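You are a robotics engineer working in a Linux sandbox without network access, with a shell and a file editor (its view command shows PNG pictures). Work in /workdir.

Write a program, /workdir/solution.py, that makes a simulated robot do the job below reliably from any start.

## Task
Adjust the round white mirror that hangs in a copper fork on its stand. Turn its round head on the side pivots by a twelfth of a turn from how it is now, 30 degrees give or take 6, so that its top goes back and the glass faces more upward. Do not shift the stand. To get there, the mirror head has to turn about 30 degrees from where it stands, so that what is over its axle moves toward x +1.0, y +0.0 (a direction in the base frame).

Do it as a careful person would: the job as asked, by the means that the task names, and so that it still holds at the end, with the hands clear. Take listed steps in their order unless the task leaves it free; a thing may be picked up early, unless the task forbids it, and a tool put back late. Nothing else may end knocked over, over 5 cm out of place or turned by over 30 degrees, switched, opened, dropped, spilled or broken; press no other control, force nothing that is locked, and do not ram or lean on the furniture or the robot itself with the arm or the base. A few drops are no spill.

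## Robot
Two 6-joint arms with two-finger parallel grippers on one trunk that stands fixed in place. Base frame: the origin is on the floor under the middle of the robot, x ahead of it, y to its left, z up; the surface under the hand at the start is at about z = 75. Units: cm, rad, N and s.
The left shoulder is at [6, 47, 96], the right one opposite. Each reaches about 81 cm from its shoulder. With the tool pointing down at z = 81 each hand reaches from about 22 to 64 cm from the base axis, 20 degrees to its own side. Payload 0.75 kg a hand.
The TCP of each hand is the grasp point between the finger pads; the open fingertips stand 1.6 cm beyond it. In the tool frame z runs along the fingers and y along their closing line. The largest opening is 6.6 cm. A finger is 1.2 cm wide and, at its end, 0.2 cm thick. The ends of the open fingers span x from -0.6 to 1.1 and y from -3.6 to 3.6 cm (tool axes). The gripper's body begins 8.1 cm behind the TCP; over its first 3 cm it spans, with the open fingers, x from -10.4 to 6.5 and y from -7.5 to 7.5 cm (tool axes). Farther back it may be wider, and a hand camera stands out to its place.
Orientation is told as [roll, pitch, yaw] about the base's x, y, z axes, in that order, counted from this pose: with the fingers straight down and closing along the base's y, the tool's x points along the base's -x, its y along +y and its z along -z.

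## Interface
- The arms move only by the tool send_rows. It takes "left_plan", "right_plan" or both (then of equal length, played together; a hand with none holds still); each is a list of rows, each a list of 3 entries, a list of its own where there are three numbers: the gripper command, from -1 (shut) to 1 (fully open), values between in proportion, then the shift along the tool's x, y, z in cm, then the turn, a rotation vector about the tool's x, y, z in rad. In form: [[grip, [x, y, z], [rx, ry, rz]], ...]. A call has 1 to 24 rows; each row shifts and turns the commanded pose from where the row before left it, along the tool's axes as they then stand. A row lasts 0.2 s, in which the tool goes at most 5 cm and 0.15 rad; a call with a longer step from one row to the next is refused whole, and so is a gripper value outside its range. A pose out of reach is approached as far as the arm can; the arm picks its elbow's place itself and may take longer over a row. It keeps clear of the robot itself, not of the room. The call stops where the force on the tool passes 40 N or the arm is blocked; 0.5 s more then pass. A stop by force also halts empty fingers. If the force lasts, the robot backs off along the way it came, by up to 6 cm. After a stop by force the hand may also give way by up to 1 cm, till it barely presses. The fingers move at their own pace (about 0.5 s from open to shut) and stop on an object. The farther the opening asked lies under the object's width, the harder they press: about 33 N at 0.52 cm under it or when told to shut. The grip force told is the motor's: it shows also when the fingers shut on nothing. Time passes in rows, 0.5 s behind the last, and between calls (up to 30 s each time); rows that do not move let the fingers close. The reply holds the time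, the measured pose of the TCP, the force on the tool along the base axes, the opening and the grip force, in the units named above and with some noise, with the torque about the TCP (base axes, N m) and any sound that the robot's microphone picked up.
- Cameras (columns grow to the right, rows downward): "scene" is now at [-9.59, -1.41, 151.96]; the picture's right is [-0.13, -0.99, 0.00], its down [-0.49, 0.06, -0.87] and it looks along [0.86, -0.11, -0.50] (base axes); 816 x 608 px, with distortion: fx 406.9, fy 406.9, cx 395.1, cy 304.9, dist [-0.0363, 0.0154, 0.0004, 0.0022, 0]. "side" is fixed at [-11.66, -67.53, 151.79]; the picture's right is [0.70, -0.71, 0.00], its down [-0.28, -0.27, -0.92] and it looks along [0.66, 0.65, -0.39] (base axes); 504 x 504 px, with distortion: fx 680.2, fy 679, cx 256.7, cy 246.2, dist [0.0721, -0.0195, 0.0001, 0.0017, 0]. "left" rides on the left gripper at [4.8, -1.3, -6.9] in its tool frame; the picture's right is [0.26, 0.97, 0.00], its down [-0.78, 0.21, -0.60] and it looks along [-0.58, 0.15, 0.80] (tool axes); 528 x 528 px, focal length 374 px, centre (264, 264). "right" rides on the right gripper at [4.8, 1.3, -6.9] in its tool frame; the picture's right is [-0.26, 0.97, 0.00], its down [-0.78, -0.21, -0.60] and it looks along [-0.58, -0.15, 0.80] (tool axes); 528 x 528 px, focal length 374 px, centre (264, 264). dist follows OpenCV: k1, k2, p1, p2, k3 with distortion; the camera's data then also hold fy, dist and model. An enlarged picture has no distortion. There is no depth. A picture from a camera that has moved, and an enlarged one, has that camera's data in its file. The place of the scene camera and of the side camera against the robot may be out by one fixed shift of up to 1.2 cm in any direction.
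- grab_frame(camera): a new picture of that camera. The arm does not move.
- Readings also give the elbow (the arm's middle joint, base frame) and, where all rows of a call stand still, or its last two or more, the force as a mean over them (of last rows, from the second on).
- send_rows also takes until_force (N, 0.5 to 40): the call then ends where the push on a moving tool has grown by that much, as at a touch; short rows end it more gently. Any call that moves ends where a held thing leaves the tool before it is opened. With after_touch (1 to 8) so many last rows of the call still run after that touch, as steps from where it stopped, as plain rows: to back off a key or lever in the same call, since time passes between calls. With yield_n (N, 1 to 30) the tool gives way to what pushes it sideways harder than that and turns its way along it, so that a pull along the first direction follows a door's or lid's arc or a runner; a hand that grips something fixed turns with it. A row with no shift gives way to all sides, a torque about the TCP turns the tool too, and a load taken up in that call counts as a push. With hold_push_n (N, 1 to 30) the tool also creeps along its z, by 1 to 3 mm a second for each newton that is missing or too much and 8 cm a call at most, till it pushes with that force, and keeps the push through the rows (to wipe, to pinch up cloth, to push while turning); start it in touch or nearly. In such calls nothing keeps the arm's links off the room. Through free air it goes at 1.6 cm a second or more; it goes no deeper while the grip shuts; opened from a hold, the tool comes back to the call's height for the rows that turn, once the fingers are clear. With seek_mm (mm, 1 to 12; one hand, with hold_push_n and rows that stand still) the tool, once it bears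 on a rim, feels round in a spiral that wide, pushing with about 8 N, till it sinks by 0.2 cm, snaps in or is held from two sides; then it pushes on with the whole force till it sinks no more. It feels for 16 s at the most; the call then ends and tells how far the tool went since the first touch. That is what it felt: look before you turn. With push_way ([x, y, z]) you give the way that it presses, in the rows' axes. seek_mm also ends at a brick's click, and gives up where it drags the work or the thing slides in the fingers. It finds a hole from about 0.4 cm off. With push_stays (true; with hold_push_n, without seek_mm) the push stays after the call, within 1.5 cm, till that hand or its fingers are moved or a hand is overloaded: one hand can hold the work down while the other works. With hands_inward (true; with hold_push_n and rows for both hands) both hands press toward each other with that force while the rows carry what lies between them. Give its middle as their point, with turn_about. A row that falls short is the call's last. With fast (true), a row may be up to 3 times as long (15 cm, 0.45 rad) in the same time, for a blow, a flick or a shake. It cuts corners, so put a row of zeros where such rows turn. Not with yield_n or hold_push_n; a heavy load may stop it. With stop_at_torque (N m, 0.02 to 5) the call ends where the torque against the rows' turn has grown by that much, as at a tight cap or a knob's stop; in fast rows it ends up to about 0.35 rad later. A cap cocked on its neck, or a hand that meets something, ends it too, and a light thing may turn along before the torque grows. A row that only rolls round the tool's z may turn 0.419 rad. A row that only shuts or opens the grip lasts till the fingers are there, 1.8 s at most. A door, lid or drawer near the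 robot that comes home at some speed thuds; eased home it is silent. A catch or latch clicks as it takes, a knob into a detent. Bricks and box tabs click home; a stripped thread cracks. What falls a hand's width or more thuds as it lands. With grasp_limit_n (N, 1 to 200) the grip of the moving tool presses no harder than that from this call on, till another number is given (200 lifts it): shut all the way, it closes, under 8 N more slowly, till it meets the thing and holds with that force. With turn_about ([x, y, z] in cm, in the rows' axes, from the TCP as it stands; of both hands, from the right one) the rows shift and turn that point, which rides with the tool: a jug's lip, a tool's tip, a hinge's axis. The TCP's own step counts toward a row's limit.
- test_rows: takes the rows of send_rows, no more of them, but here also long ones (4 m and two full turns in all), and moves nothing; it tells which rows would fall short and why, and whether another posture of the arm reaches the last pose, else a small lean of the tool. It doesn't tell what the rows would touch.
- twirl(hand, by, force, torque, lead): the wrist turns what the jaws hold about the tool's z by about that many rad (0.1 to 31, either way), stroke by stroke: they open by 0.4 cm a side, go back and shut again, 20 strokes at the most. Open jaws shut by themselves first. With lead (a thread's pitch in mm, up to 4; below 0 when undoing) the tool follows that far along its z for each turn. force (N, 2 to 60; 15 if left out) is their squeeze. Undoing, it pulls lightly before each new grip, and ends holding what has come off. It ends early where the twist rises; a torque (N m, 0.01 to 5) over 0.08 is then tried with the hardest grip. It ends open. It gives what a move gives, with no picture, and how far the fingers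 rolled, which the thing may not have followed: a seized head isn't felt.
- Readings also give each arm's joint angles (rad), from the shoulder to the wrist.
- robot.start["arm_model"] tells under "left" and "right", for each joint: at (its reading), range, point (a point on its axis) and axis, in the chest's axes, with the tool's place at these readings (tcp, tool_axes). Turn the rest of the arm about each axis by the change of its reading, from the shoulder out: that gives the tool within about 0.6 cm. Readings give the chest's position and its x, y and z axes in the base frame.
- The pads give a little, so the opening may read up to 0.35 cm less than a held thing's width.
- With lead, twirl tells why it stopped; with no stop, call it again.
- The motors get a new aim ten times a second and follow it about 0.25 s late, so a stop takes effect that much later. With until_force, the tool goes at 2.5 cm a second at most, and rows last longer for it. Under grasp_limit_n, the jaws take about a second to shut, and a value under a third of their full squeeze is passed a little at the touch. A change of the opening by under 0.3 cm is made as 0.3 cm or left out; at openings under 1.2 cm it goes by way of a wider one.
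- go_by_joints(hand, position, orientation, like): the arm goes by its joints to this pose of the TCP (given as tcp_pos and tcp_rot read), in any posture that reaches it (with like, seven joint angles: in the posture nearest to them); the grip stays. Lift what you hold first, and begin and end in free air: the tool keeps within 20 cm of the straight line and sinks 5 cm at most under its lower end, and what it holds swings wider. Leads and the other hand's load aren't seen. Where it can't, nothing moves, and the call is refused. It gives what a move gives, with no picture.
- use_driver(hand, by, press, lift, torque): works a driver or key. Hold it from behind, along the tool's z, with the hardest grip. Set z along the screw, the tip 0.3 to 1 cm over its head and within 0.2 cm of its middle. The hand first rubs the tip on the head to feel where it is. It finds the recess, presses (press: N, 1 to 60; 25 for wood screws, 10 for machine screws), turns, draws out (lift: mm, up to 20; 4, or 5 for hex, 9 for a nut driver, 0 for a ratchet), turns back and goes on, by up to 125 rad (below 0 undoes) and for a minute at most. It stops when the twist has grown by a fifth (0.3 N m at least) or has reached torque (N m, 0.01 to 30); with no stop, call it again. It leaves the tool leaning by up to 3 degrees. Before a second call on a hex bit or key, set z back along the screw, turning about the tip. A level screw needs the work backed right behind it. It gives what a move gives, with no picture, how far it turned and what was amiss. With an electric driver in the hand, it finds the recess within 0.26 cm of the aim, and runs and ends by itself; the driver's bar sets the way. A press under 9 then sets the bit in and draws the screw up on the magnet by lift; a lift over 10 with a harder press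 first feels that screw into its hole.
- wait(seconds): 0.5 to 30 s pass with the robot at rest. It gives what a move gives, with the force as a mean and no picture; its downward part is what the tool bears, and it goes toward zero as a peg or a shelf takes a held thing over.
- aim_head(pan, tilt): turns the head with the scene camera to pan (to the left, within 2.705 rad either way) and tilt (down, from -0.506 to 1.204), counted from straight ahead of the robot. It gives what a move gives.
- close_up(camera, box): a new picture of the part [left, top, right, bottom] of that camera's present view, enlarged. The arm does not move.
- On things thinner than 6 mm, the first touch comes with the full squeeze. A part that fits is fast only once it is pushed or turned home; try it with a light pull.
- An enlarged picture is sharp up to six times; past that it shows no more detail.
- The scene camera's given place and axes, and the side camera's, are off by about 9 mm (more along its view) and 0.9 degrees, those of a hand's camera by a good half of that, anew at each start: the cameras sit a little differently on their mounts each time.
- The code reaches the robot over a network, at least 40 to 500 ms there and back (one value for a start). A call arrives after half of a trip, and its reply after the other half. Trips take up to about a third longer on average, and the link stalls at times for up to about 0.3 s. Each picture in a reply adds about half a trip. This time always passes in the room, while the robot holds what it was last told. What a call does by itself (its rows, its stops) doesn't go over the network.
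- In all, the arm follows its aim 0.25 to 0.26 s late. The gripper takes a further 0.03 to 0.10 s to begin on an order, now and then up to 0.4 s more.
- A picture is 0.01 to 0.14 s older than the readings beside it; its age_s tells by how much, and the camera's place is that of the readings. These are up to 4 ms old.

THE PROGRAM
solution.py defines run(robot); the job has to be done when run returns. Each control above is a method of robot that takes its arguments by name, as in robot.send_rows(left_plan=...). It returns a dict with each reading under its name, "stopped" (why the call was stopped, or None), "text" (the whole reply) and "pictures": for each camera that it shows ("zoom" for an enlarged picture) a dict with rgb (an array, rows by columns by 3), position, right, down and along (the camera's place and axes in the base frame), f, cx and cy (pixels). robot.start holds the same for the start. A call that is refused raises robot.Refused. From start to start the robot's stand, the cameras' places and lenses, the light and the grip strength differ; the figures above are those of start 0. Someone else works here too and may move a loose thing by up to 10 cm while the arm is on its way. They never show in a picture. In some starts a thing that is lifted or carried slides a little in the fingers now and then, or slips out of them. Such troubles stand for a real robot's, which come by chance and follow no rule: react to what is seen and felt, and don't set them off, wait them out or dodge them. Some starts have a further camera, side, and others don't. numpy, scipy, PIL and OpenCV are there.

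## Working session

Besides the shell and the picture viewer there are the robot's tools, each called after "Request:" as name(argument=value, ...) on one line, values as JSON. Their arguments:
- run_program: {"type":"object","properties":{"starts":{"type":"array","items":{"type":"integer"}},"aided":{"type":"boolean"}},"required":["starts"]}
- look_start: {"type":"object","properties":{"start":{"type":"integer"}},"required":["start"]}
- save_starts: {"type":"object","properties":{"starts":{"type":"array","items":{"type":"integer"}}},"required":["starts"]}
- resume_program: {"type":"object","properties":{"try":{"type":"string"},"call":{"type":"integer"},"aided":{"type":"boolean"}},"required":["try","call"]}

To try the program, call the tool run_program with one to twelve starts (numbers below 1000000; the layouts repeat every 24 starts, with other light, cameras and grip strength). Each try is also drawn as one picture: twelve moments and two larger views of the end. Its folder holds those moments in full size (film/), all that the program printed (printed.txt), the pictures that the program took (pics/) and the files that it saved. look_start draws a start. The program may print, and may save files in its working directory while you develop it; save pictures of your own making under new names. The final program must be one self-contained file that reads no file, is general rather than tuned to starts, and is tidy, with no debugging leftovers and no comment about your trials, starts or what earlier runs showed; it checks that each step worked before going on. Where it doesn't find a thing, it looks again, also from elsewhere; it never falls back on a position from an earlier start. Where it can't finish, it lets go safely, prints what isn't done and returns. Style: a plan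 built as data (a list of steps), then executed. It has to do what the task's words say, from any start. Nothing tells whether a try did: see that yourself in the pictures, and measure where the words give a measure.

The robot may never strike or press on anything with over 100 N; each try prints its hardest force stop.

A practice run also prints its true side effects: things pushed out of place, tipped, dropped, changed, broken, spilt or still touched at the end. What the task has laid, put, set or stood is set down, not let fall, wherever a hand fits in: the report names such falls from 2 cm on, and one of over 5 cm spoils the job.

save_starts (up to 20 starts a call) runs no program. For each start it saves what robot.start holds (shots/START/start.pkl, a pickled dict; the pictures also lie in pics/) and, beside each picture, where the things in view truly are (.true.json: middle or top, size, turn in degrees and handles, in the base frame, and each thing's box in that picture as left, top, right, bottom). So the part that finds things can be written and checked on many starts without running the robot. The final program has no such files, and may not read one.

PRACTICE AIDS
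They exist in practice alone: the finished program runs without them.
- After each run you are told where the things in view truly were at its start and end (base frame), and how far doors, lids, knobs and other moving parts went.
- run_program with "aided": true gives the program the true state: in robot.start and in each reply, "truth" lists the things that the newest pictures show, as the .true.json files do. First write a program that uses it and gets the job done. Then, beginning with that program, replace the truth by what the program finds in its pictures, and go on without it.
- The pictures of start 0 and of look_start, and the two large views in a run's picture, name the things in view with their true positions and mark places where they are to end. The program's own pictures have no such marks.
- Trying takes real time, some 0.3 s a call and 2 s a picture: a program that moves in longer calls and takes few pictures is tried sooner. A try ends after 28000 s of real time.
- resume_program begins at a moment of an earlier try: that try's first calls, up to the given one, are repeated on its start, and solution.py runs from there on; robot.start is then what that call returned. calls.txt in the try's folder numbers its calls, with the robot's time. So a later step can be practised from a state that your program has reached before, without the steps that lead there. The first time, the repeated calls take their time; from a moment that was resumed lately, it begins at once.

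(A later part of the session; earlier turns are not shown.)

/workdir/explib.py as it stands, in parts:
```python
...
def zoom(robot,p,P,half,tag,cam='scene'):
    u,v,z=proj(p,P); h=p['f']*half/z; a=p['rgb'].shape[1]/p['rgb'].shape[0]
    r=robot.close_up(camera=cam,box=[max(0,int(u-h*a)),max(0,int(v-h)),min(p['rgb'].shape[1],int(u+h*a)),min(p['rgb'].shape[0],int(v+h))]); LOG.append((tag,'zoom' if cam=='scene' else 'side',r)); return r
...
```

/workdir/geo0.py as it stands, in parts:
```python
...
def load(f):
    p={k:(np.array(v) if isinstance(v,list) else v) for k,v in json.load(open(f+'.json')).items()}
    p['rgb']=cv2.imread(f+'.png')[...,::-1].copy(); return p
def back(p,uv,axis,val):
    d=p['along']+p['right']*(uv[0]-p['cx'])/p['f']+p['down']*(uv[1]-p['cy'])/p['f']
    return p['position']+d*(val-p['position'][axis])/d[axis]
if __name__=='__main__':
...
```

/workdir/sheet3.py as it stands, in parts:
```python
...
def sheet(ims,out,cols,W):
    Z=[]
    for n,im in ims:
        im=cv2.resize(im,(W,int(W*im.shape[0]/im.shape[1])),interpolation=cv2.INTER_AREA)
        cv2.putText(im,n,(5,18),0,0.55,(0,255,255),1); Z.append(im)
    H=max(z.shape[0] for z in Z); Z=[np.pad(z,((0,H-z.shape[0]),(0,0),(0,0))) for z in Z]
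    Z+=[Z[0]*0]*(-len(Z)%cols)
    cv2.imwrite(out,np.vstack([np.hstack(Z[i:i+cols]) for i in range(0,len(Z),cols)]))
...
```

View /tmp/a.png

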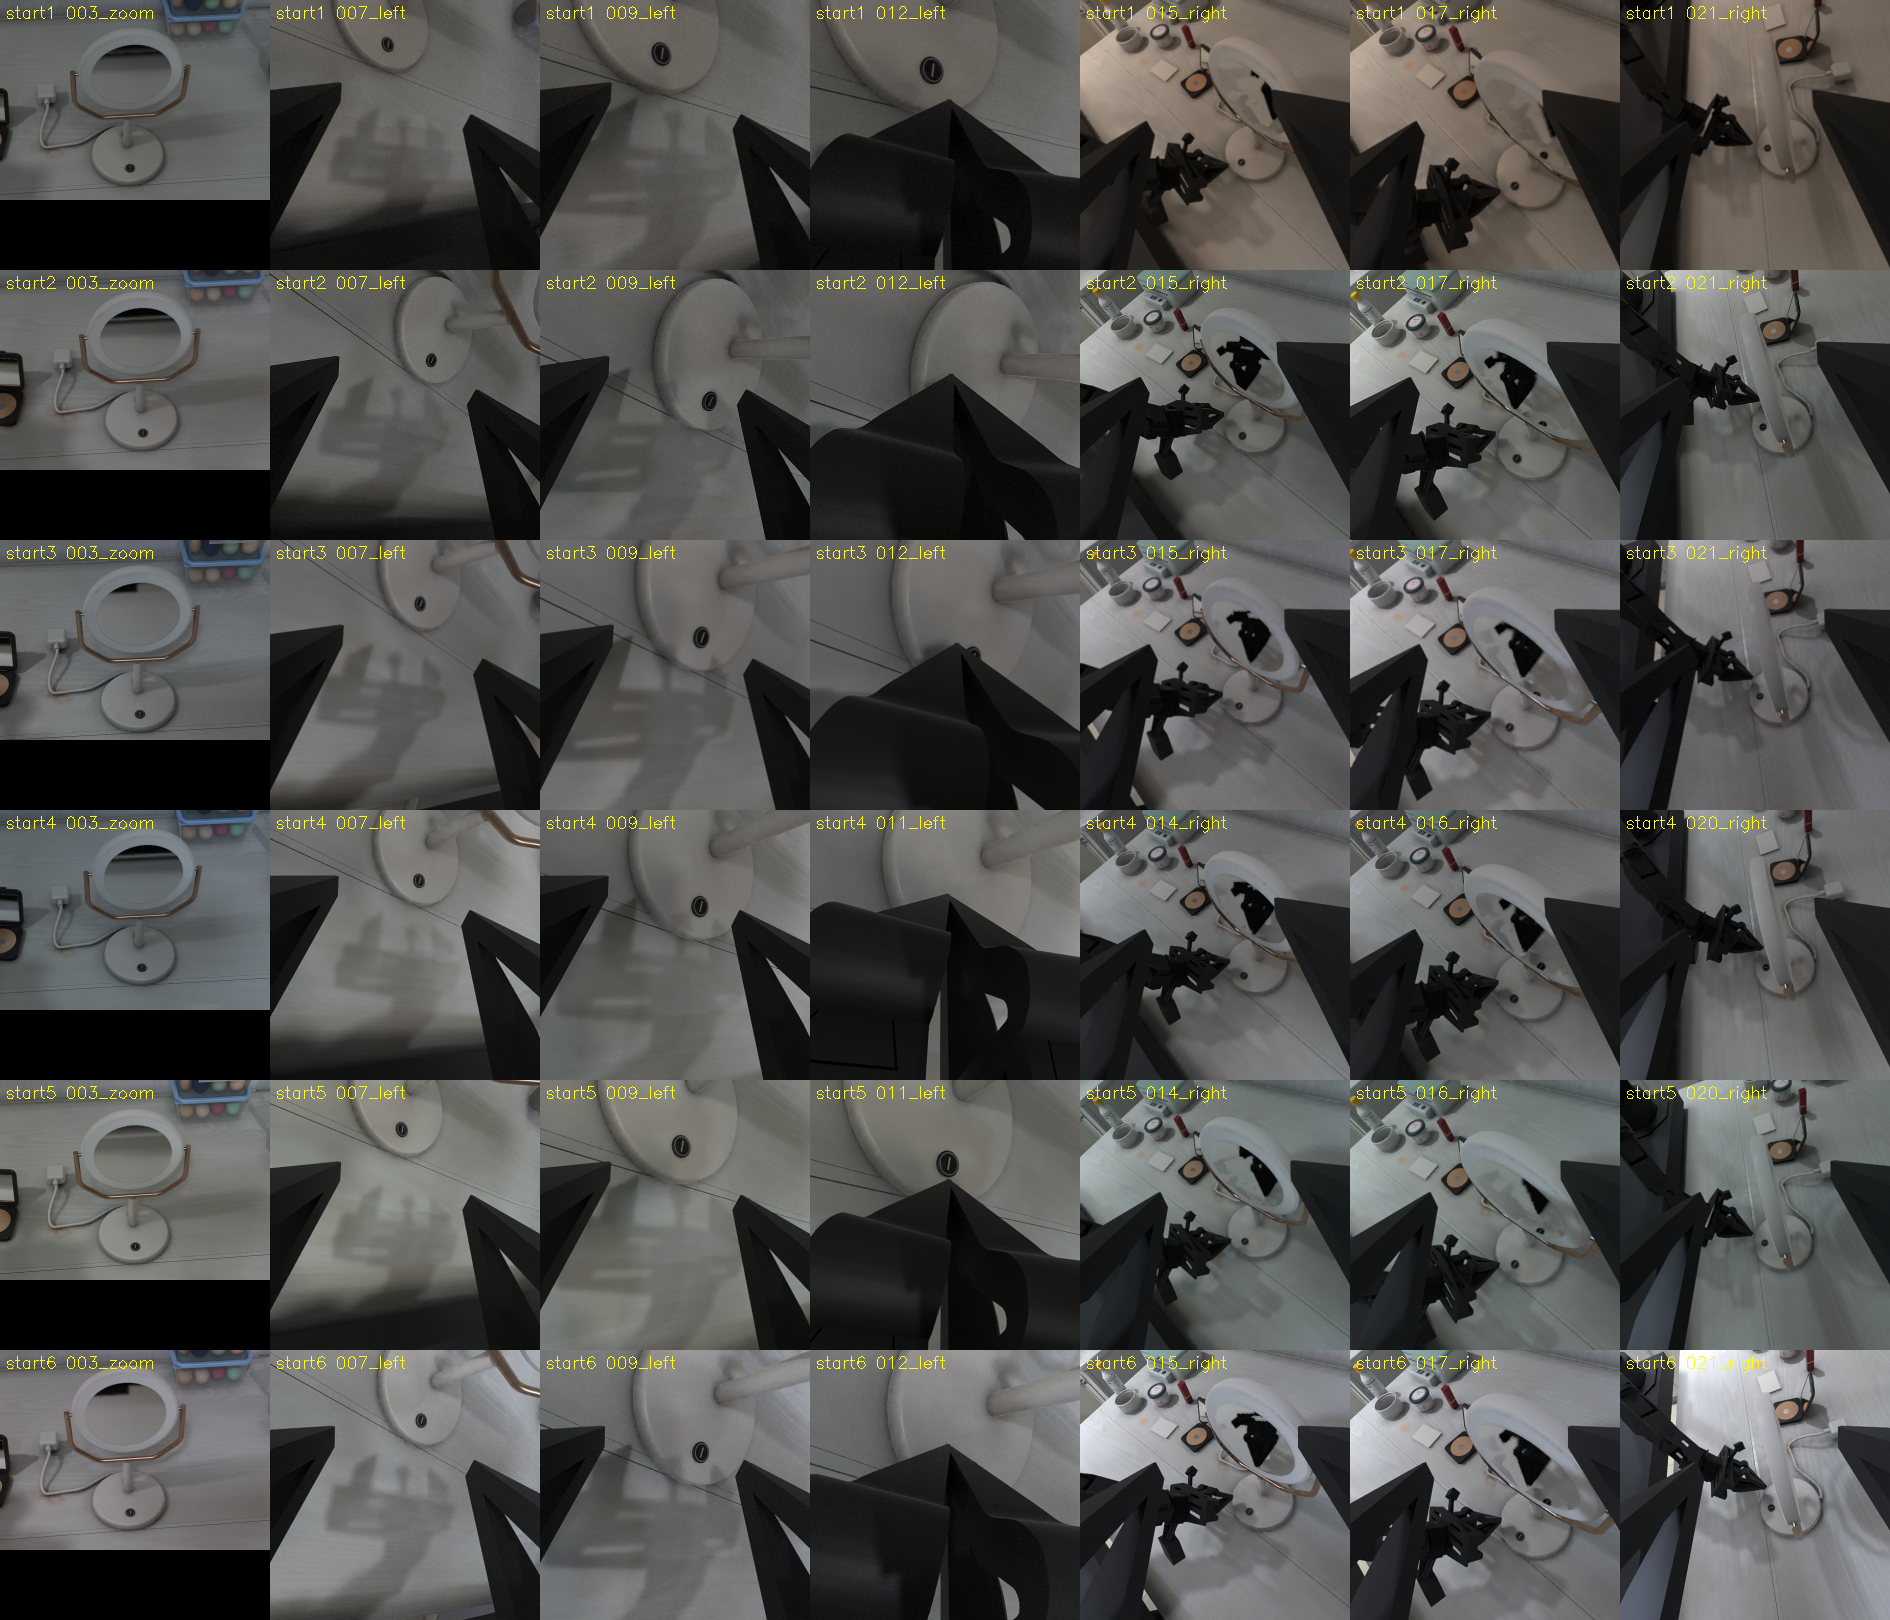

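```bash
cd /workdir; cat > see.py <<'E'
import numpy as np, cv2
from scipy.spatial.transform import Rotation
def rot(v): return Rotation.from_rotvec(v).as_matrix()
def unit(v): return v/np.linalg.norm(v,axis=-1,keepdims=True)
S=dict(hr=8.65,hf=-1.0,hb=1.0,hc=0.6,gr=6.57,gx=-1.0,fy=9.45,fz=-7.3,fy2=4.95,fz2=-10.9,tr=0.42,pr=0.8,px=0.0,
       ox=-1.2,orr=6.8,ot=-19.3,ob=-21.0,oc=0.6,bx=-5.2,br=0.9,bz=-19.1)
PLAIN,COPPER,DARK=0,1,2
def tube(corners,radius,eye,gap=0.6,trim=0.5):
    out=[]
    for a,b in zip(corners[:-1],corners[1:]):
        a,b=np.array(a,float),np.array(b,float); length=np.linalg.norm(b-a); t=(b-a)/length
        c=a+np.linspace(trim,length-trim,int(length/gap))[:,None]*t
        n=unit(np.cross(t,c-eye))
        out+=[np.stack([c+s*radius*n,np.tile(t,(len(c),1)),s*n],1) for s in(1,-1)]
    return np.concatenate(out)
def circle(centre,axes,radius,count):
    a=(np.arange(count)+.5)*2*np.pi/count
    n=np.outer(np.cos(a),axes[0])+np.outer(np.sin(a),axes[1])
    return np.stack([centre+radius*n,np.cross(axes[2],n),n],1)
def silhouette(centre,axes,profile,eye,count):
    """profile: (radius,height) corners from the top face to the bottom face"""
    profile=np.array(profile)
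    rings=np.stack([circle(centre+h*axes[2],axes,r,count) for r,h in profile])
    d=np.diff(profile,axis=0)
    normals=np.vstack([[0,1],np.c_[-d[:,1],d[:,0]],[0,-1]])
    faces=normals[:,0,None,None]*rings[0,:,2]+normals[:,1,None,None]*axes[2]
    seen=(faces*(eye-np.concatenate([rings[:1],rings])[:,:,0])).sum(-1)>0
    return rings[seen[1:]!=seen[:-1]]
def rounded(r,top,bottom,c): return [(r-c+c*np.sin(a),top-c+c*np.cos(a)) for a in np.linspace(0,np.pi/2,4)]+[(r,bottom)]
def outline(angle,eye,S=S):
    H=rot([0,angle,0]); ha=np.array([H[:,2],H[:,1],-H[:,0]]); I=np.eye(3); O=np.zeros(3)
    half=[(0,S['fy'],.5),(0,S['fy'],S['fz']),(0,S['fy2'],S['fz2'])]
    parts=[(silhouette(O,ha,rounded(S['hr'],-S['hf'],-S['hb'],S['hc']),eye,80),PLAIN,0),
           (circle(-S['gx']*ha[2],ha,S['gr'],64)[:64*int(unit(eye)@ha[2]>0.25)],PLAIN,1),
           (tube(half+[(x,-y,z) for x,y,z in half[::-1]],S['tr'],eye),COPPER,2),
           (tube([(S['px'],0,S['fz2']-.5),(S['px'],0,S['ot'])],S['pr'],eye),PLAIN,3),
           (silhouette(np.array([S['ox'],0,0]),I,rounded(S['orr'],S['ot'],S['ob'],S['oc']),eye,72),PLAIN,4),
           (circle(np.array([S['bx'],0,S['bz']]),I,S['br'],20),DARK,5)]
    E=np.concatenate([p[0] for p in parts]); kind=np.concatenate([[p[1]]*len(p[0]) for p in parts]).astype(int); part=np.concatenate([[p[2]]*len(p[0]) for p in parts]).astype(int)
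    P=E[:,0]; hidden=np.zeros(len(P),bool)
    for h in(-.8,0,.8):
        s=(h-P@ha[2])/((eye-P)@ha[2]); X=P+s[:,None]*(eye-P)
        hidden|=(s>0)&(s<1)&(np.linalg.norm(X,axis=1)<S['hr']+.1)
    keep=~hidden|(part<2)
    return E[keep],kind[keep],part[keep]
def project(pic,P):
    d=P-pic['position']; z=np.maximum(d@pic['along'],1e-3); x=d@pic['right']/z; y=d@pic['down']/z
    if pic.get('dist') is not None:
        k1,k2,p1,p2,k3=pic['dist']; r=np.minimum(x*x+y*y,4); k=1+r*(k1+r*(k2+r*k3))
        x,y=x*k+2*p1*x*y+p2*(r+2*x*x),y*k+p1*(r+2*y*y)+2*p2*x*y
    return np.stack([pic['cx']+pic['f']*x-.5,pic['cy']+pic.get('fy',pic['f'])*y-.5],-1)
def robot_mask(rgb):
    g=cv2.GaussianBlur(rgb.astype(np.float32).mean(2),(0,0),1.5)
    dark=(g<0.45*np.percentile(g,85)).astype(np.uint8)
    n,lab,st,_=cv2.connectedComponentsWithStats(dark)
    edge=np.unique(np.r_[lab[0],lab[-1],lab[:,0],lab[:,-1]])
    return np.isin(lab,[i for i in edge if i and st[i,4]>2000])
def features(pic,blur,mask=None):
    rgb=pic['rgb'].astype(np.float32); L=np.log(cv2.GaussianBlur(rgb,(0,0),blur)+0.1*rgb.mean())
    grey=L.mean(2); warm=L[...,0]-L[...,2]
    def grad(a): return (cv2.Sobel(a,-1,1,0)+1j*cv2.Sobel(a,-1,0,1))*blur/8*2.5
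    g,w=grad(grey),grad(warm)
    def squash(v,level): return v/(np.abs(v)+level)
    plain=g*g+w*w; plain=plain/(np.abs(plain)+1e-9)*squash(np.sqrt(np.abs(plain)),0.04)
    F=[plain,squash(0.3*g*np.minimum(1,np.abs(w)/0.05)-w,0.1),squash(g,0.4)]
    F=np.stack(F,-1).astype(np.complex64)
    if mask is not None:
        k=2*int(2*blur+1)+1; F[cv2.dilate(mask.astype(np.uint8),np.ones((k,k)))>0]=0
    return F
def lookup(F,uv,kind,n):
    """edge response at uv (..., N, 2) for samples of given kind and outward image normal n (complex)"""
    u=np.clip(np.rint(uv[...,0]).astype(int),-1,F.shape[1]); v=np.clip(np.rint(uv[...,1]).astype(int),-1,F.shape[0])
    inside=(u>=0)&(u<F.shape[1])&(v>=0)&(v<F.shape[0])
    return (F[v*inside,u*inside,kind]*np.conj(np.where(kind==PLAIN,n*n,n))).real*inside
def drawn(pic,pose,S=S):
    R,t,angle=pose
    E,kind,part=outline(angle,R.T@(pic['position']-t),S)
    P=E[:,0]@R.T+t; uv=project(pic,P)
    a=(project(pic,P+.05*E[:,1]@R.T)-uv)@[1,1j]; b=(project(pic,P+.05*E[:,2]@R.T)-uv)@[1,1j]
    n=1j*a/(np.abs(a)+1e-9); n*=np.where((n*np.conj(b)).real<0,-1,1)
    return P,uv,n,kind,part
def pull(F,uv,n,kind,reach):
    o=np.linspace(-2.5,2.5,int(max(10*reach,11))|1)*reach
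    r=np.maximum(lookup(F,uv+o[:,None,None]*np.c_[n.real,n.imag],kind,n),0)
    w=r**4*np.exp(-.5*(o/reach)**2)[:,None]
    return (o@w)/(w.sum(0)+1e-12), w.max(0)**.25
def jac(pic,pose,P,uv,n,part):
    R,t,angle=pose
    moves=[np.tile(e,(len(P),1)) for e in np.eye(3)]+[np.cross(e,P-t) for e in np.eye(3)]+[np.cross(R[:,1],P-t)*(part<2)[:,None]]
    return np.stack([((project(pic,P+1e-3*m)-uv)@[1,1j]*np.conj(n)).real*1e3 for m in moves],1)
def refine(pic,Fs,pose,prior,spread,reaches=(10,7,5,3.5,2.5,1.7),S=S):
    R,t,angle=pose
    for reach in np.repeat(reaches,4):
        F=Fs[0] if reach>4 else Fs[1]
        P,uv,n,kind,part=drawn(pic,(R,t,angle),S)
        e,w=pull(F,uv,n,kind,reach)
        J=jac(pic,(R,t,angle),P,uv,n,part); w=w**2/(reach+1)**2
        off=np.r_[prior[1]-t,Rotation.from_matrix(prior[0]@R.T).as_rotvec(),prior[2]-angle]
        A=(J.T*w)@J+np.diag(spread**-2.)
        d=np.linalg.solve(A,(J.T*w)@e+off/spread**2)
        t=t+d[:3]; R=rot(d[3:6])@R; angle+=d[6]
    P,uv,n,kind,part=drawn(pic,(R,t,angle),S)
    r=lookup(Fs[1],uv,kind,n)
    return (R,t,angle),r,part,np.sqrt(np.diag(np.linalg.inv(A)))
def overlay(pic,pose,S=S,k=1):
    im=pic['rgb'][...,::-1].astype(float); im=np.clip(im*190/np.percentile(im,85),0,255).astype(np.uint8).copy()
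    im=cv2.resize(im,None,fx=k,fy=k,interpolation=cv2.INTER_CUBIC)
    P,uv,n,kind,part=drawn(pic,pose,S)
    for (u,v),p in zip(uv,part):
        if abs(u)<2000 and abs(v)<2000: cv2.circle(im,(int(((u+.5)*k-.5)*16),int(((v+.5)*k-.5)*16)),20,[(0,0,255),(255,0,0),(0,200,0),(255,0,255),(0,0,255),(0,255,255)][p],-1,cv2.LINE_AA,4)
    return im
def best_spots(score,count,apart):
    score=score.copy(); out=[]
    for _ in range(count):
        i=np.unravel_index(score.argmax(),score.shape); out.append((i,score[i]))
        score[...,max(0,i[-2]-apart):i[-2]+apart+1,max(0,i[-1]-apart):i[-1]+apart+1]=-1e9
    return out
def match(pic,guess,search,spread,S=S,count=5):
    """search: cm across the view"""
    mask=robot_mask(pic['rgb']); Fs=features(pic,3.,mask),features(pic,1.2,mask)
    R,t,angle=guess; mid=t+R@[0,0,-10]; ray=mid-pic['position']; dist=np.linalg.norm(ray); ray/=dist
    step=4; k=int(search*pic['f']/dist/step)+1; g=np.arange(-k,k+1)*step
    shifts=np.stack(np.meshgrid(g,g),-1)[:,:,None]
    tries=[]
    for dz in(-1,0,1):
        for roll in(-1,0,1):
            Q=rot(ray*roll*spread[3:6].max()); tries.append((Q@R,mid+Q@(t-mid)+ray*dz*spread[:3].max(),angle))
    score=[]
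    for pose in tries:
        P,uv,n,kind,part=drawn(pic,pose,S); score.append(lookup(Fs[0],uv+shifts,kind,n).sum(-1))
    fits=[]
    for (j,a,b),sc in best_spots(np.array(score),count,3):
        Rj,tj,_=tries[j]
        Q=rot((pic['down']*g[b]-pic['right']*g[a])/pic['f']*(ray@pic['along'])**2)
        depth=(mid-pic['position'])@pic['along']
        tj=tj+(pic['right']*g[b]+pic['down']*g[a])*depth/pic['f']
        fits.append(refine(pic,Fs,(Rj,tj,angle),guess,spread,S=S))
    fits.sort(key=lambda f:-f[1].sum())
    return fits
E
cat > t1.py <<'E'
from see import *; from geo0 import load; from sheet3 import sheet; import glob,sys,time
np.set_printoptions(precision=2,suppress=True,linewidth=190)
CC={0:(51.2,-5),1:(46.2,-10),2:(46.2,-5),3:(51.2,-5),4:(46.2,-10),5:(46.2,-5),6:(51.2,-5),7:(46.2,-10),8:(46.2,-5)}
ims=[]
for s in range(1,9):
    f=glob.glob(f'runs/009_start{s}/pics/*zoom.png')[0]; p=load(f[:-4]); C=np.array([*CC[s],96])
    t0=time.time()
    fits=match(p,(np.eye(3),C,0.),3,np.array([2,2,2,.03,.03,.1,.15]))
    (R,t,a),r,part,sd=fits[0]
    print(s,t-C,np.degrees(Rotation.from_matrix(R).as_rotvec()),np.degrees(a).round(1),[round(f[1].sum()) for f in fits],np.array([r[part==k].mean() for k in range(6)]),round(time.time()-t0,2))
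    ims.append((str(s),overlay(p,(R,t,a))[:,150:680]))
sheet(ims[:6],'/tmp/a.png',3,620)
E
python3 t1.py
```

```text
1 [ 0.92  0.83 -1.89] [ 0.13 -3.08  0.08] 10.5 [183, 182, 182, 182, 182] [0.33 0.52 0.62 0.53 0.56 0.18] 0.46
2 [ 1.46 -0.82 -1.19] [-0.6  -2.53 -0.63] 10.2 [181, 181, 180, 180, 179] [0.35 0.5  0.6  0.53 0.55 0.22] 0.42
3 [-0.88 -0.29  0.09] [ 0.64  0.89 -0.26] -1.6 [215, 215, 215, 177, 176] [0.35 0.6  0.7  0.45 0.69 0.2 ] 0.44
4 [ 3.22 -1.34 -1.95] [-0.68 -3.15 -0.66] 10.6 [187, 187, 187, 185, 185] [0.36 0.52 0.59 0.55 0.6  0.23] 0.43
5 [ 2.7   0.34 -3.61] [ 0.14 -2.14  0.6 ] 10.5 [187, 187, 186, 186, 184] [0.37 0.53 0.6  0.61 0.55 0.16] 0.42
6 [ 2.    1.54 -0.01] [-0.28  0.39  0.55] -1.7 [231, 231, 231, 175, 175] [0.45 0.71 0.7  0.45 0.7  0.21] 0.4
7 [-0.97  0.53 -0.72] [ 0.32 -2.45  0.3 ] 11.1 [185, 185, 183, 182, 182] [0.33 0.55 0.61 0.58 0.56 0.13] 0.41
8 [ 2.13  0.25 -0.06] [ 0.6   0.33 -0.9 ] -1.7 [229, 229, 229, 182, 181] [0.33 0.7  0.7  0.58 0.72 0.3 ] 0.4
```

View /tmp/a.png

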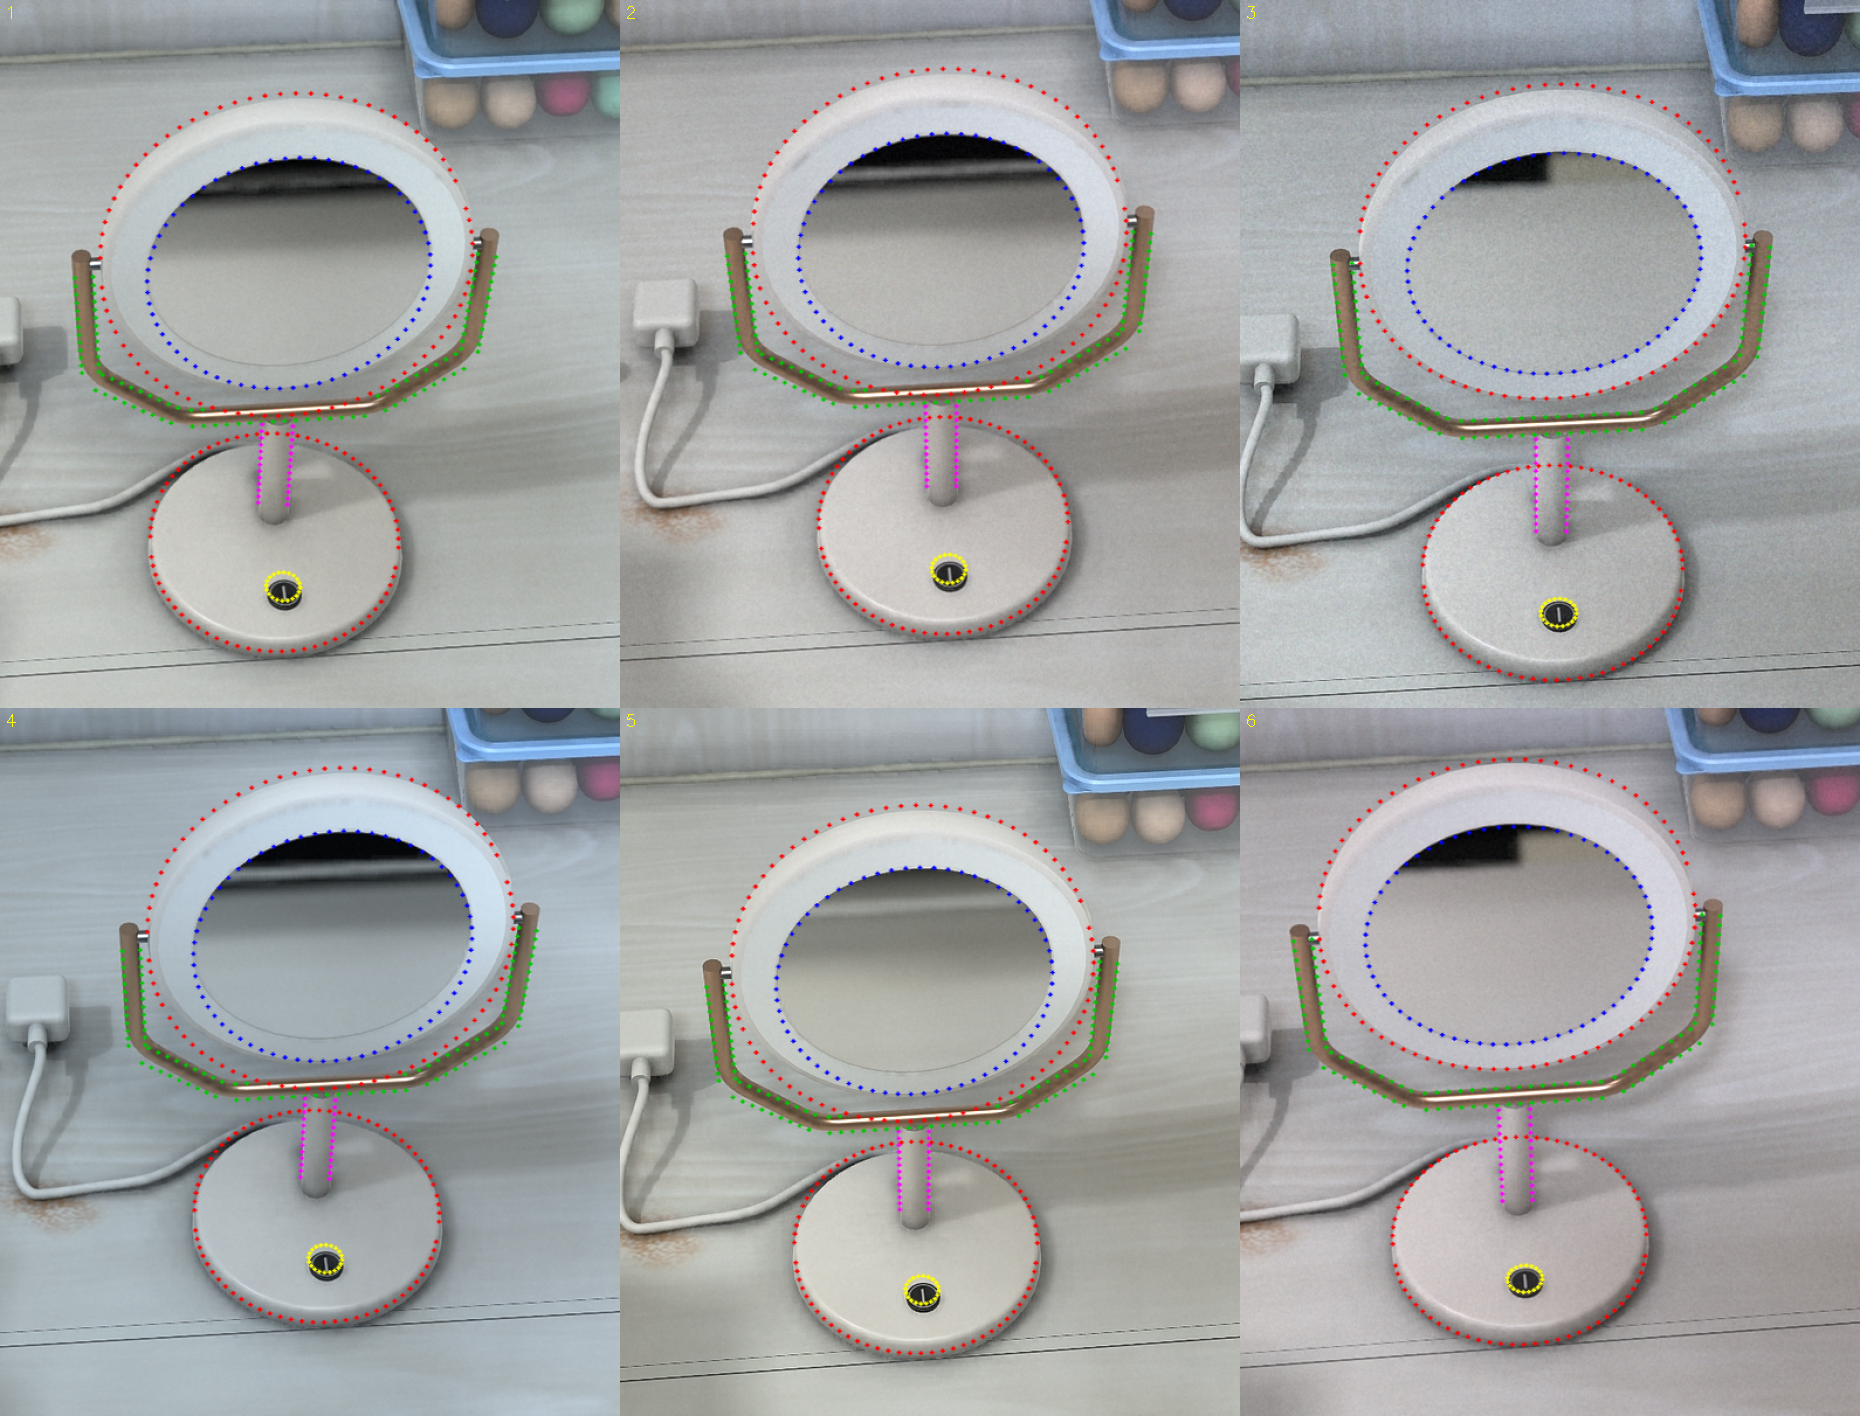

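```bash
cd /workdir; python3 - <<'E'
import pickle
L=pickle.load(open('runs/009_start3/log.pkl','rb'))
seen={}
for t,c,r in L:
    for x in r['truth']:
        if 'mirror' in x['name']: seen[x['name']]=x
for v in seen.values(): print(v)
E
cat > t2.py <<'E'
from see import *; from geo0 import load; from sheet3 import sheet; import glob,sys,time
np.set_printoptions(precision=2,suppress=True,linewidth=190)
CC={0:(51.2,-5),1:(46.2,-10),2:(46.2,-5),3:(51.2,-5),4:(46.2,-10),5:(46.2,-5),6:(51.2,-5),7:(46.2,-10),8:(46.2,-5)}
ims=[]
for s in range(1,9):
  for f in sorted(glob.glob(f'runs/009_start{s}/pics/*right.png'))[1:]:
    p=load(f[:-4]); C=np.array([*CC[s],96])
    t0=time.time()
    fits=match(p,(np.eye(3),C,0.),6,np.array([2,2,2,.06,.06,.06,.001]))
    (R,t,a),r,part,sd=fits[0]
    print(s,t-C,np.degrees(Rotation.from_matrix(R).as_rotvec()),[round(f[1].sum()) for f in fits],round(time.time()-t0,2))
    ims.append((str(s),overlay(p,(R,t,a))))
sheet(ims[:12],'/tmp/a.png',4,450)
E
python3 t2.py
```

```text
{'name': 'mirror head', 'centre': [51.2, -5.0, 96.0], 'handles': [[51.2, -5.0, 104.2]], 'moves': 'turns', 'axis': [0.0, 1.0, 0.0], 'pivot': [51.2, -5.0, 96.0], 'now': 0.0, 'shut_open': [0.0, 50.0]}
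{'name': 'mirror light button', 'centre': [46.0, -5.0, 76.8], 'handles': [[46.0, -5.0, 77.0]], 'moves': 'slides', 'axis': [0.0, 0.0, -1.0], 'now': -0.0, 'shut_open': [0.0, 0.2]}
{'name': 'lighted mirror', 'centre': [50.0, -5.0, 85.8], 'size': [19.7, 13.6, 21.5], 'yaw': -90.0, 'tilt': 0, 'foot_top_z': [75.0, 96.5]}
{'name': 'lighted mirror cord', 'centre': [56.0, 5.5, 76.2], 'corners': [[62.0, 10.0, 78.3], [53.5, 11.0, 75.7], [56.9, -5.0, 75.8], [56.9, -5.0, 75.8]], 'top_z': 78.3}
{'name': 'lighted mirror plug', 'centre': [65.0, 10.0, 77.1], 'size': [3.6, 4.0, 4.3], 'yaw': -90.0, 'tilt': 1, 'foot_top_z': [75.0, 79.3]}
1 [ 0.84  0.13 -0.41] [ 0.9 -1.8 -3.2] [136, 136, 136, 136, 136] 0.4
1 [ 0.81 -0.31 -1.03] [-0.19 -0.76 -3.64] [118, 116, 115, 105, 99] 0.4
1 [ 0.68  2.12 -0.09] [-1.59 -2.92 -0.96] [97, 97, 97, 56, 43] 0.35
2 [ 0.53 -0.07 -1.04] [-3.07 -1.21  2.67] [178, 178, 178, 149, 108] 0.38
2 [ 0.33 -0.11 -0.55] [-3.07 -0.97  2.84] [155, 139, 134, 127, 120] 0.4
2 [-0.48  0.19 -1.18] [ 0.03 -1.78  4.5 ] [116, 116, 115, 64, 34] 0.36
3 [ 0.56  0.61 -0.77] [-0.32  0.76  1.23] [176, 176, 172, 132, 82] 0.4
3 [ 0.42  0.49 -0.41] [-0.18  0.88  1.46] [160, 125, 116, 116, 82] 0.41
3 [-0.28  0.9  -1.57] [-0.7   0.93  1.18] [117, 117, 100, 65, 63] 0.34
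4 [ 0.24  0.39 -0.74] [-1.71 -2.03 -0.41] [152, 152, 152, 119, 57] 0.38
4 [ 0.05  0.04 -0.73] [-1.58 -1.31  0.05] [142, 141, 141, 112, 34] 0.43
4 [-0.13  0.23 -2.05] [-0.05 -1.99  1.38] [104, 104, 103, 45, 29] 0.36
5 [ 0.57  0.61 -1.1 ] [-2.12 -2.76  2.09] [180, 180, 180, 146, 85] 0.38
5 [ 0.14  0.58 -1.05] [-2.01 -2.55  2.4 ] [160, 160, 160, 117, 66] 0.4
5 [-0.32  0.13 -3.5 ] [-3.31 -0.59  1.58] [118, 118, 118, 80, 78] 0.35
6 [ 0.78 -0.44  0.16] [-2.1  -2.67  1.53] [171, 170, 170, 170, 105] 0.41
6 [ 0.47 -0.64  0.38] [-2.3  -2.52  1.42] [172, 172, 129, 127, 103] 0.42
6 [ 0.96  0.06 -1.7 ] [-0.97 -2.95  1.3 ] [107, 106, 86, 70, 28] 0.36
7 [ 0.22  0.11 -0.68] [0.86 1.19 0.53] [176, 176, 176, 176, 51] 0.4
7 [ 0.19 -0.15 -0.42] [0.93 1.4  0.32] [165, 165, 133, 124, 71] 0.41
7 [-0.09  0.2  -1.21] [0.35 1.2  0.55] [112, 111, 111, 41, 40] 0.35
8 [ 0.44 -0.24 -2.28] [ 1.21  4.08 -2.73] [173, 173, 118, 82, 76] 0.4
8 [ 0.47 -0.22 -1.87] [ 1.23  4.46 -2.86] [159, 106, 94, 67, 62] 0.42
8 [-0.53  1.99 -0.2 ] [ 2.14  2.49 -0.63] [111, 111, 107, 59, 25] 0.36/workdir/see.py:42: RuntimeWarning: divide by zero encountered in divide
  s=(h-P@ha[2])/((eye-P)@ha[2]); X=P+s[:,None]*(eye-P)
/workdir/see.py:42: RuntimeWarning: invalid value encountered in multiply
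  s=(h-P@ha[2])/((eye-P)@ha[2]); X=P+s[:,None]*(eye-P)
```

View /tmp/a.png

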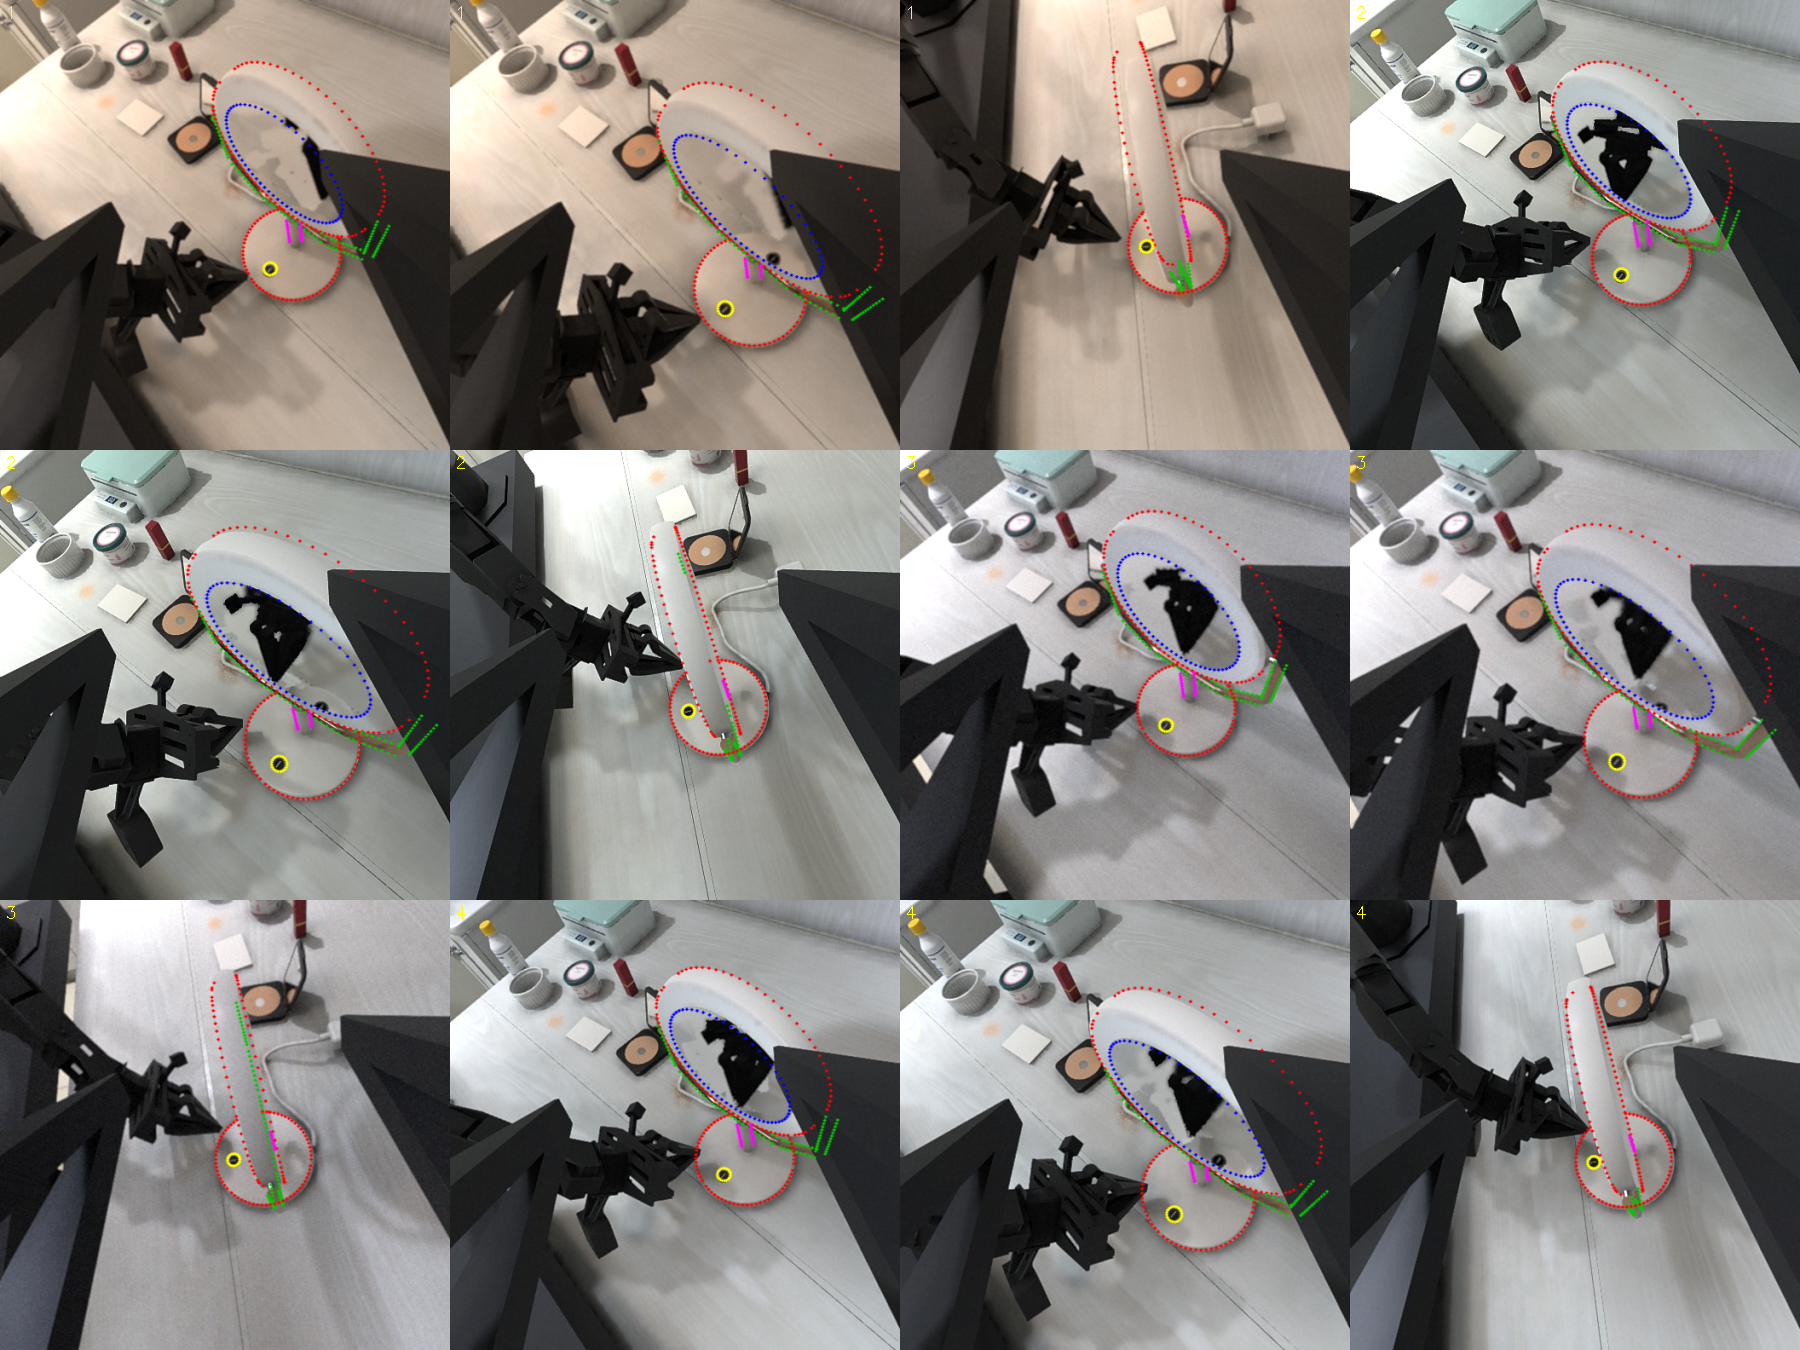

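```bash
cd /workdir; cat > t3.py <<'E'
from see import *; from geo0 import load; from sheet3 import sheet; import glob,sys,time,pickle,warnings
warnings.simplefilter('ignore')
np.set_printoptions(precision=2,suppress=True,linewidth=190)
CC={0:(51.2,-5),1:(46.2,-10),2:(46.2,-5),3:(51.2,-5),4:(46.2,-10),5:(46.2,-5),6:(51.2,-5),7:(46.2,-10),8:(46.2,-5)}
ims=[]; V=[]
for s in range(1,9):
  C=np.array([*CC[s],96])
  for kind in('zoom','left','right'):
    g=(np.eye(3),C,0.)
    for i,f in enumerate([f for f in sorted(glob.glob(f'runs/009_start{s}/pics/*{kind}.png')) if '000_' not in f]):
        p=load(f[:-4])
        first=i==0
        fits=match(p,g,6 if first else 1.5,np.array([2,2,2,.06,.06,.06,.001]) if first else np.array([1,1,1,.02,.02,.02,.001]))
        (R,t,a),r,part,sd=fits[0]; g=(R,t,0.)
        V.append((f,kind,i,g))
        if kind=='left':
            print(s,t+R@[-6,2,-19]-C-[-6,2,-19],np.degrees(Rotation.from_matrix(R).as_rotvec()),[round(f[1].sum()) for f in fits],sd[:3],np.degrees(sd[3:6]))
            ims.append((str(s),overlay(p,(R,t,a))[:330]))
pickle.dump(V,open('V.pkl','wb'))
sheet(ims[:18],'/tmp/a.png',3,480)
E
python3 t3.py
```

```text
1 [ 1.57  2.76 -2.65] [2.97 1.8  1.1 ] [44, 44, 43, 43, 40] [0.3  0.28 0.29] [1.17 1.   1.23]
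1 [ 2.09  2.39 -2.  ] [2.46 1.36 0.59] [33, 32, 32, 32, 32] [0.26 0.29 0.17] [0.92 0.75 0.83]
1 [ 2.    2.34 -1.55] [2.12 1.59 0.49] [30, 29, 29, 29, 29] [0.23 0.29 0.13] [0.88 0.68 0.81]
2 [-2.11 -3.49  1.23] [ 2.99 -3.08 -6.47] [94, 93, 93, 91, 90] [0.14 0.15 0.06] [0.39 0.37 0.78]
2 [-2.82 -2.75  0.5 ] [ 2.12 -3.77 -6.91] [64, 64, 64, 64, 64] [0.12 0.17 0.06] [0.52 0.38 0.9 ]
2 [-2.73 -2.65  0.42] [ 2.34 -3.78 -6.96] [41, 41, 41, 41, 41] [0.15 0.17 0.1 ] [0.59 0.57 1.14]
3 [ 0.25 -0.95  0.85] [ 3.93 -1.55 -2.86] [68, 67, 67, 67, 67] [0.27 0.19 0.09] [0.65 0.81 1.03]
3 [-0.26 -0.9   0.54] [ 3.13 -1.93 -3.28] [44, 44, 44, 44, 41] [0.15 0.18 0.11] [0.7  0.5  0.87]
3 [-0.32 -0.84  0.6 ] [ 3.26 -1.93 -3.31] [29, 29, 29, 29, 29] [0.18 0.22 0.11] [0.79 0.64 1.09]
4 [ 0.03 -1.5  -0.12] [-2.47  3.14  1.18] [73, 73, 73, 73, 73] [0.21 0.19 0.1 ] [0.69 0.56 0.98]
4 [-0.38 -0.75  0.03] [-3.29  2.17  1.16] [46, 45, 45, 45, 45] [0.16 0.17 0.11] [0.59 0.47 0.86]
4 [-0.26 -0.7   0.1 ] [-3.08  2.06  1.1 ] [28, 28, 28, 28, 28] [0.21 0.22 0.12] [0.75 0.68 1.13]
5 [ 1.58  1.01 -2.06] [-1.01  0.28  1.14] [48, 47, 47, 43, 42] [0.26 0.31 0.33] [1.32 0.77 1.35]
5 [ 1.5   1.12 -1.23] [-1.27  0.2   0.92] [39, 39, 39, 39, 39] [0.24 0.28 0.17] [0.91 0.69 0.84]
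5 [ 1.25  1.25 -0.85] [-1.28  0.67  1.04] [32, 32, 32, 32, 32] [0.21 0.28 0.12] [0.84 0.6  0.84]
6 [-0.55 -1.38  0.41] [ 0.33  0.89 -1.68] [73, 73, 73, 73, 73] [0.22 0.19 0.09] [0.64 0.63 0.99]
6 [-0.98 -0.79  0.28] [-0.52  0.2  -1.97] [49, 48, 48, 48, 48] [0.15 0.17 0.1 ] [0.61 0.47 0.86]
6 [-0.89 -0.69  0.34] [-0.31  0.12 -2.  ] [28, 28, 28, 28, 28] [0.19 0.23 0.11] [0.77 0.66 1.13]
7 [-1.86 -2.21  0.18] [ 0.75 -1.07 -4.23] [98, 97, 97, 97, 97] [0.13 0.16 0.06] [0.47 0.34 0.75]
7 [-1.85 -1.91 -0.27] [ 0.25 -1.94 -4.39] [59, 59, 59, 59, 59] [0.12 0.16 0.07] [0.53 0.38 0.86]
7 [-1.71 -1.85 -0.3 ] [ 0.4  -1.79 -4.46] [34, 34, 33, 33, 33] [0.16 0.21 0.1 ] [0.7  0.57 1.14]
8 [ 0.08 -1.71  1.53] [ 1.91 -3.37 -2.21] [73, 73, 73, 73, 71] [0.22 0.17 0.07] [0.57 0.65 1.05]
8 [-0.21 -1.9   0.8 ] [ 1.32 -3.65 -2.57] [56, 56, 56, 56, 56] [0.15 0.18 0.1 ] [0.7  0.45 0.86]
8 [-0.12 -2.04  0.59] [ 1.37 -3.4  -2.64] [32, 32, 32, 30, 30] [0.16 0.21 0.11] [0.76 0.56 1.09]
```

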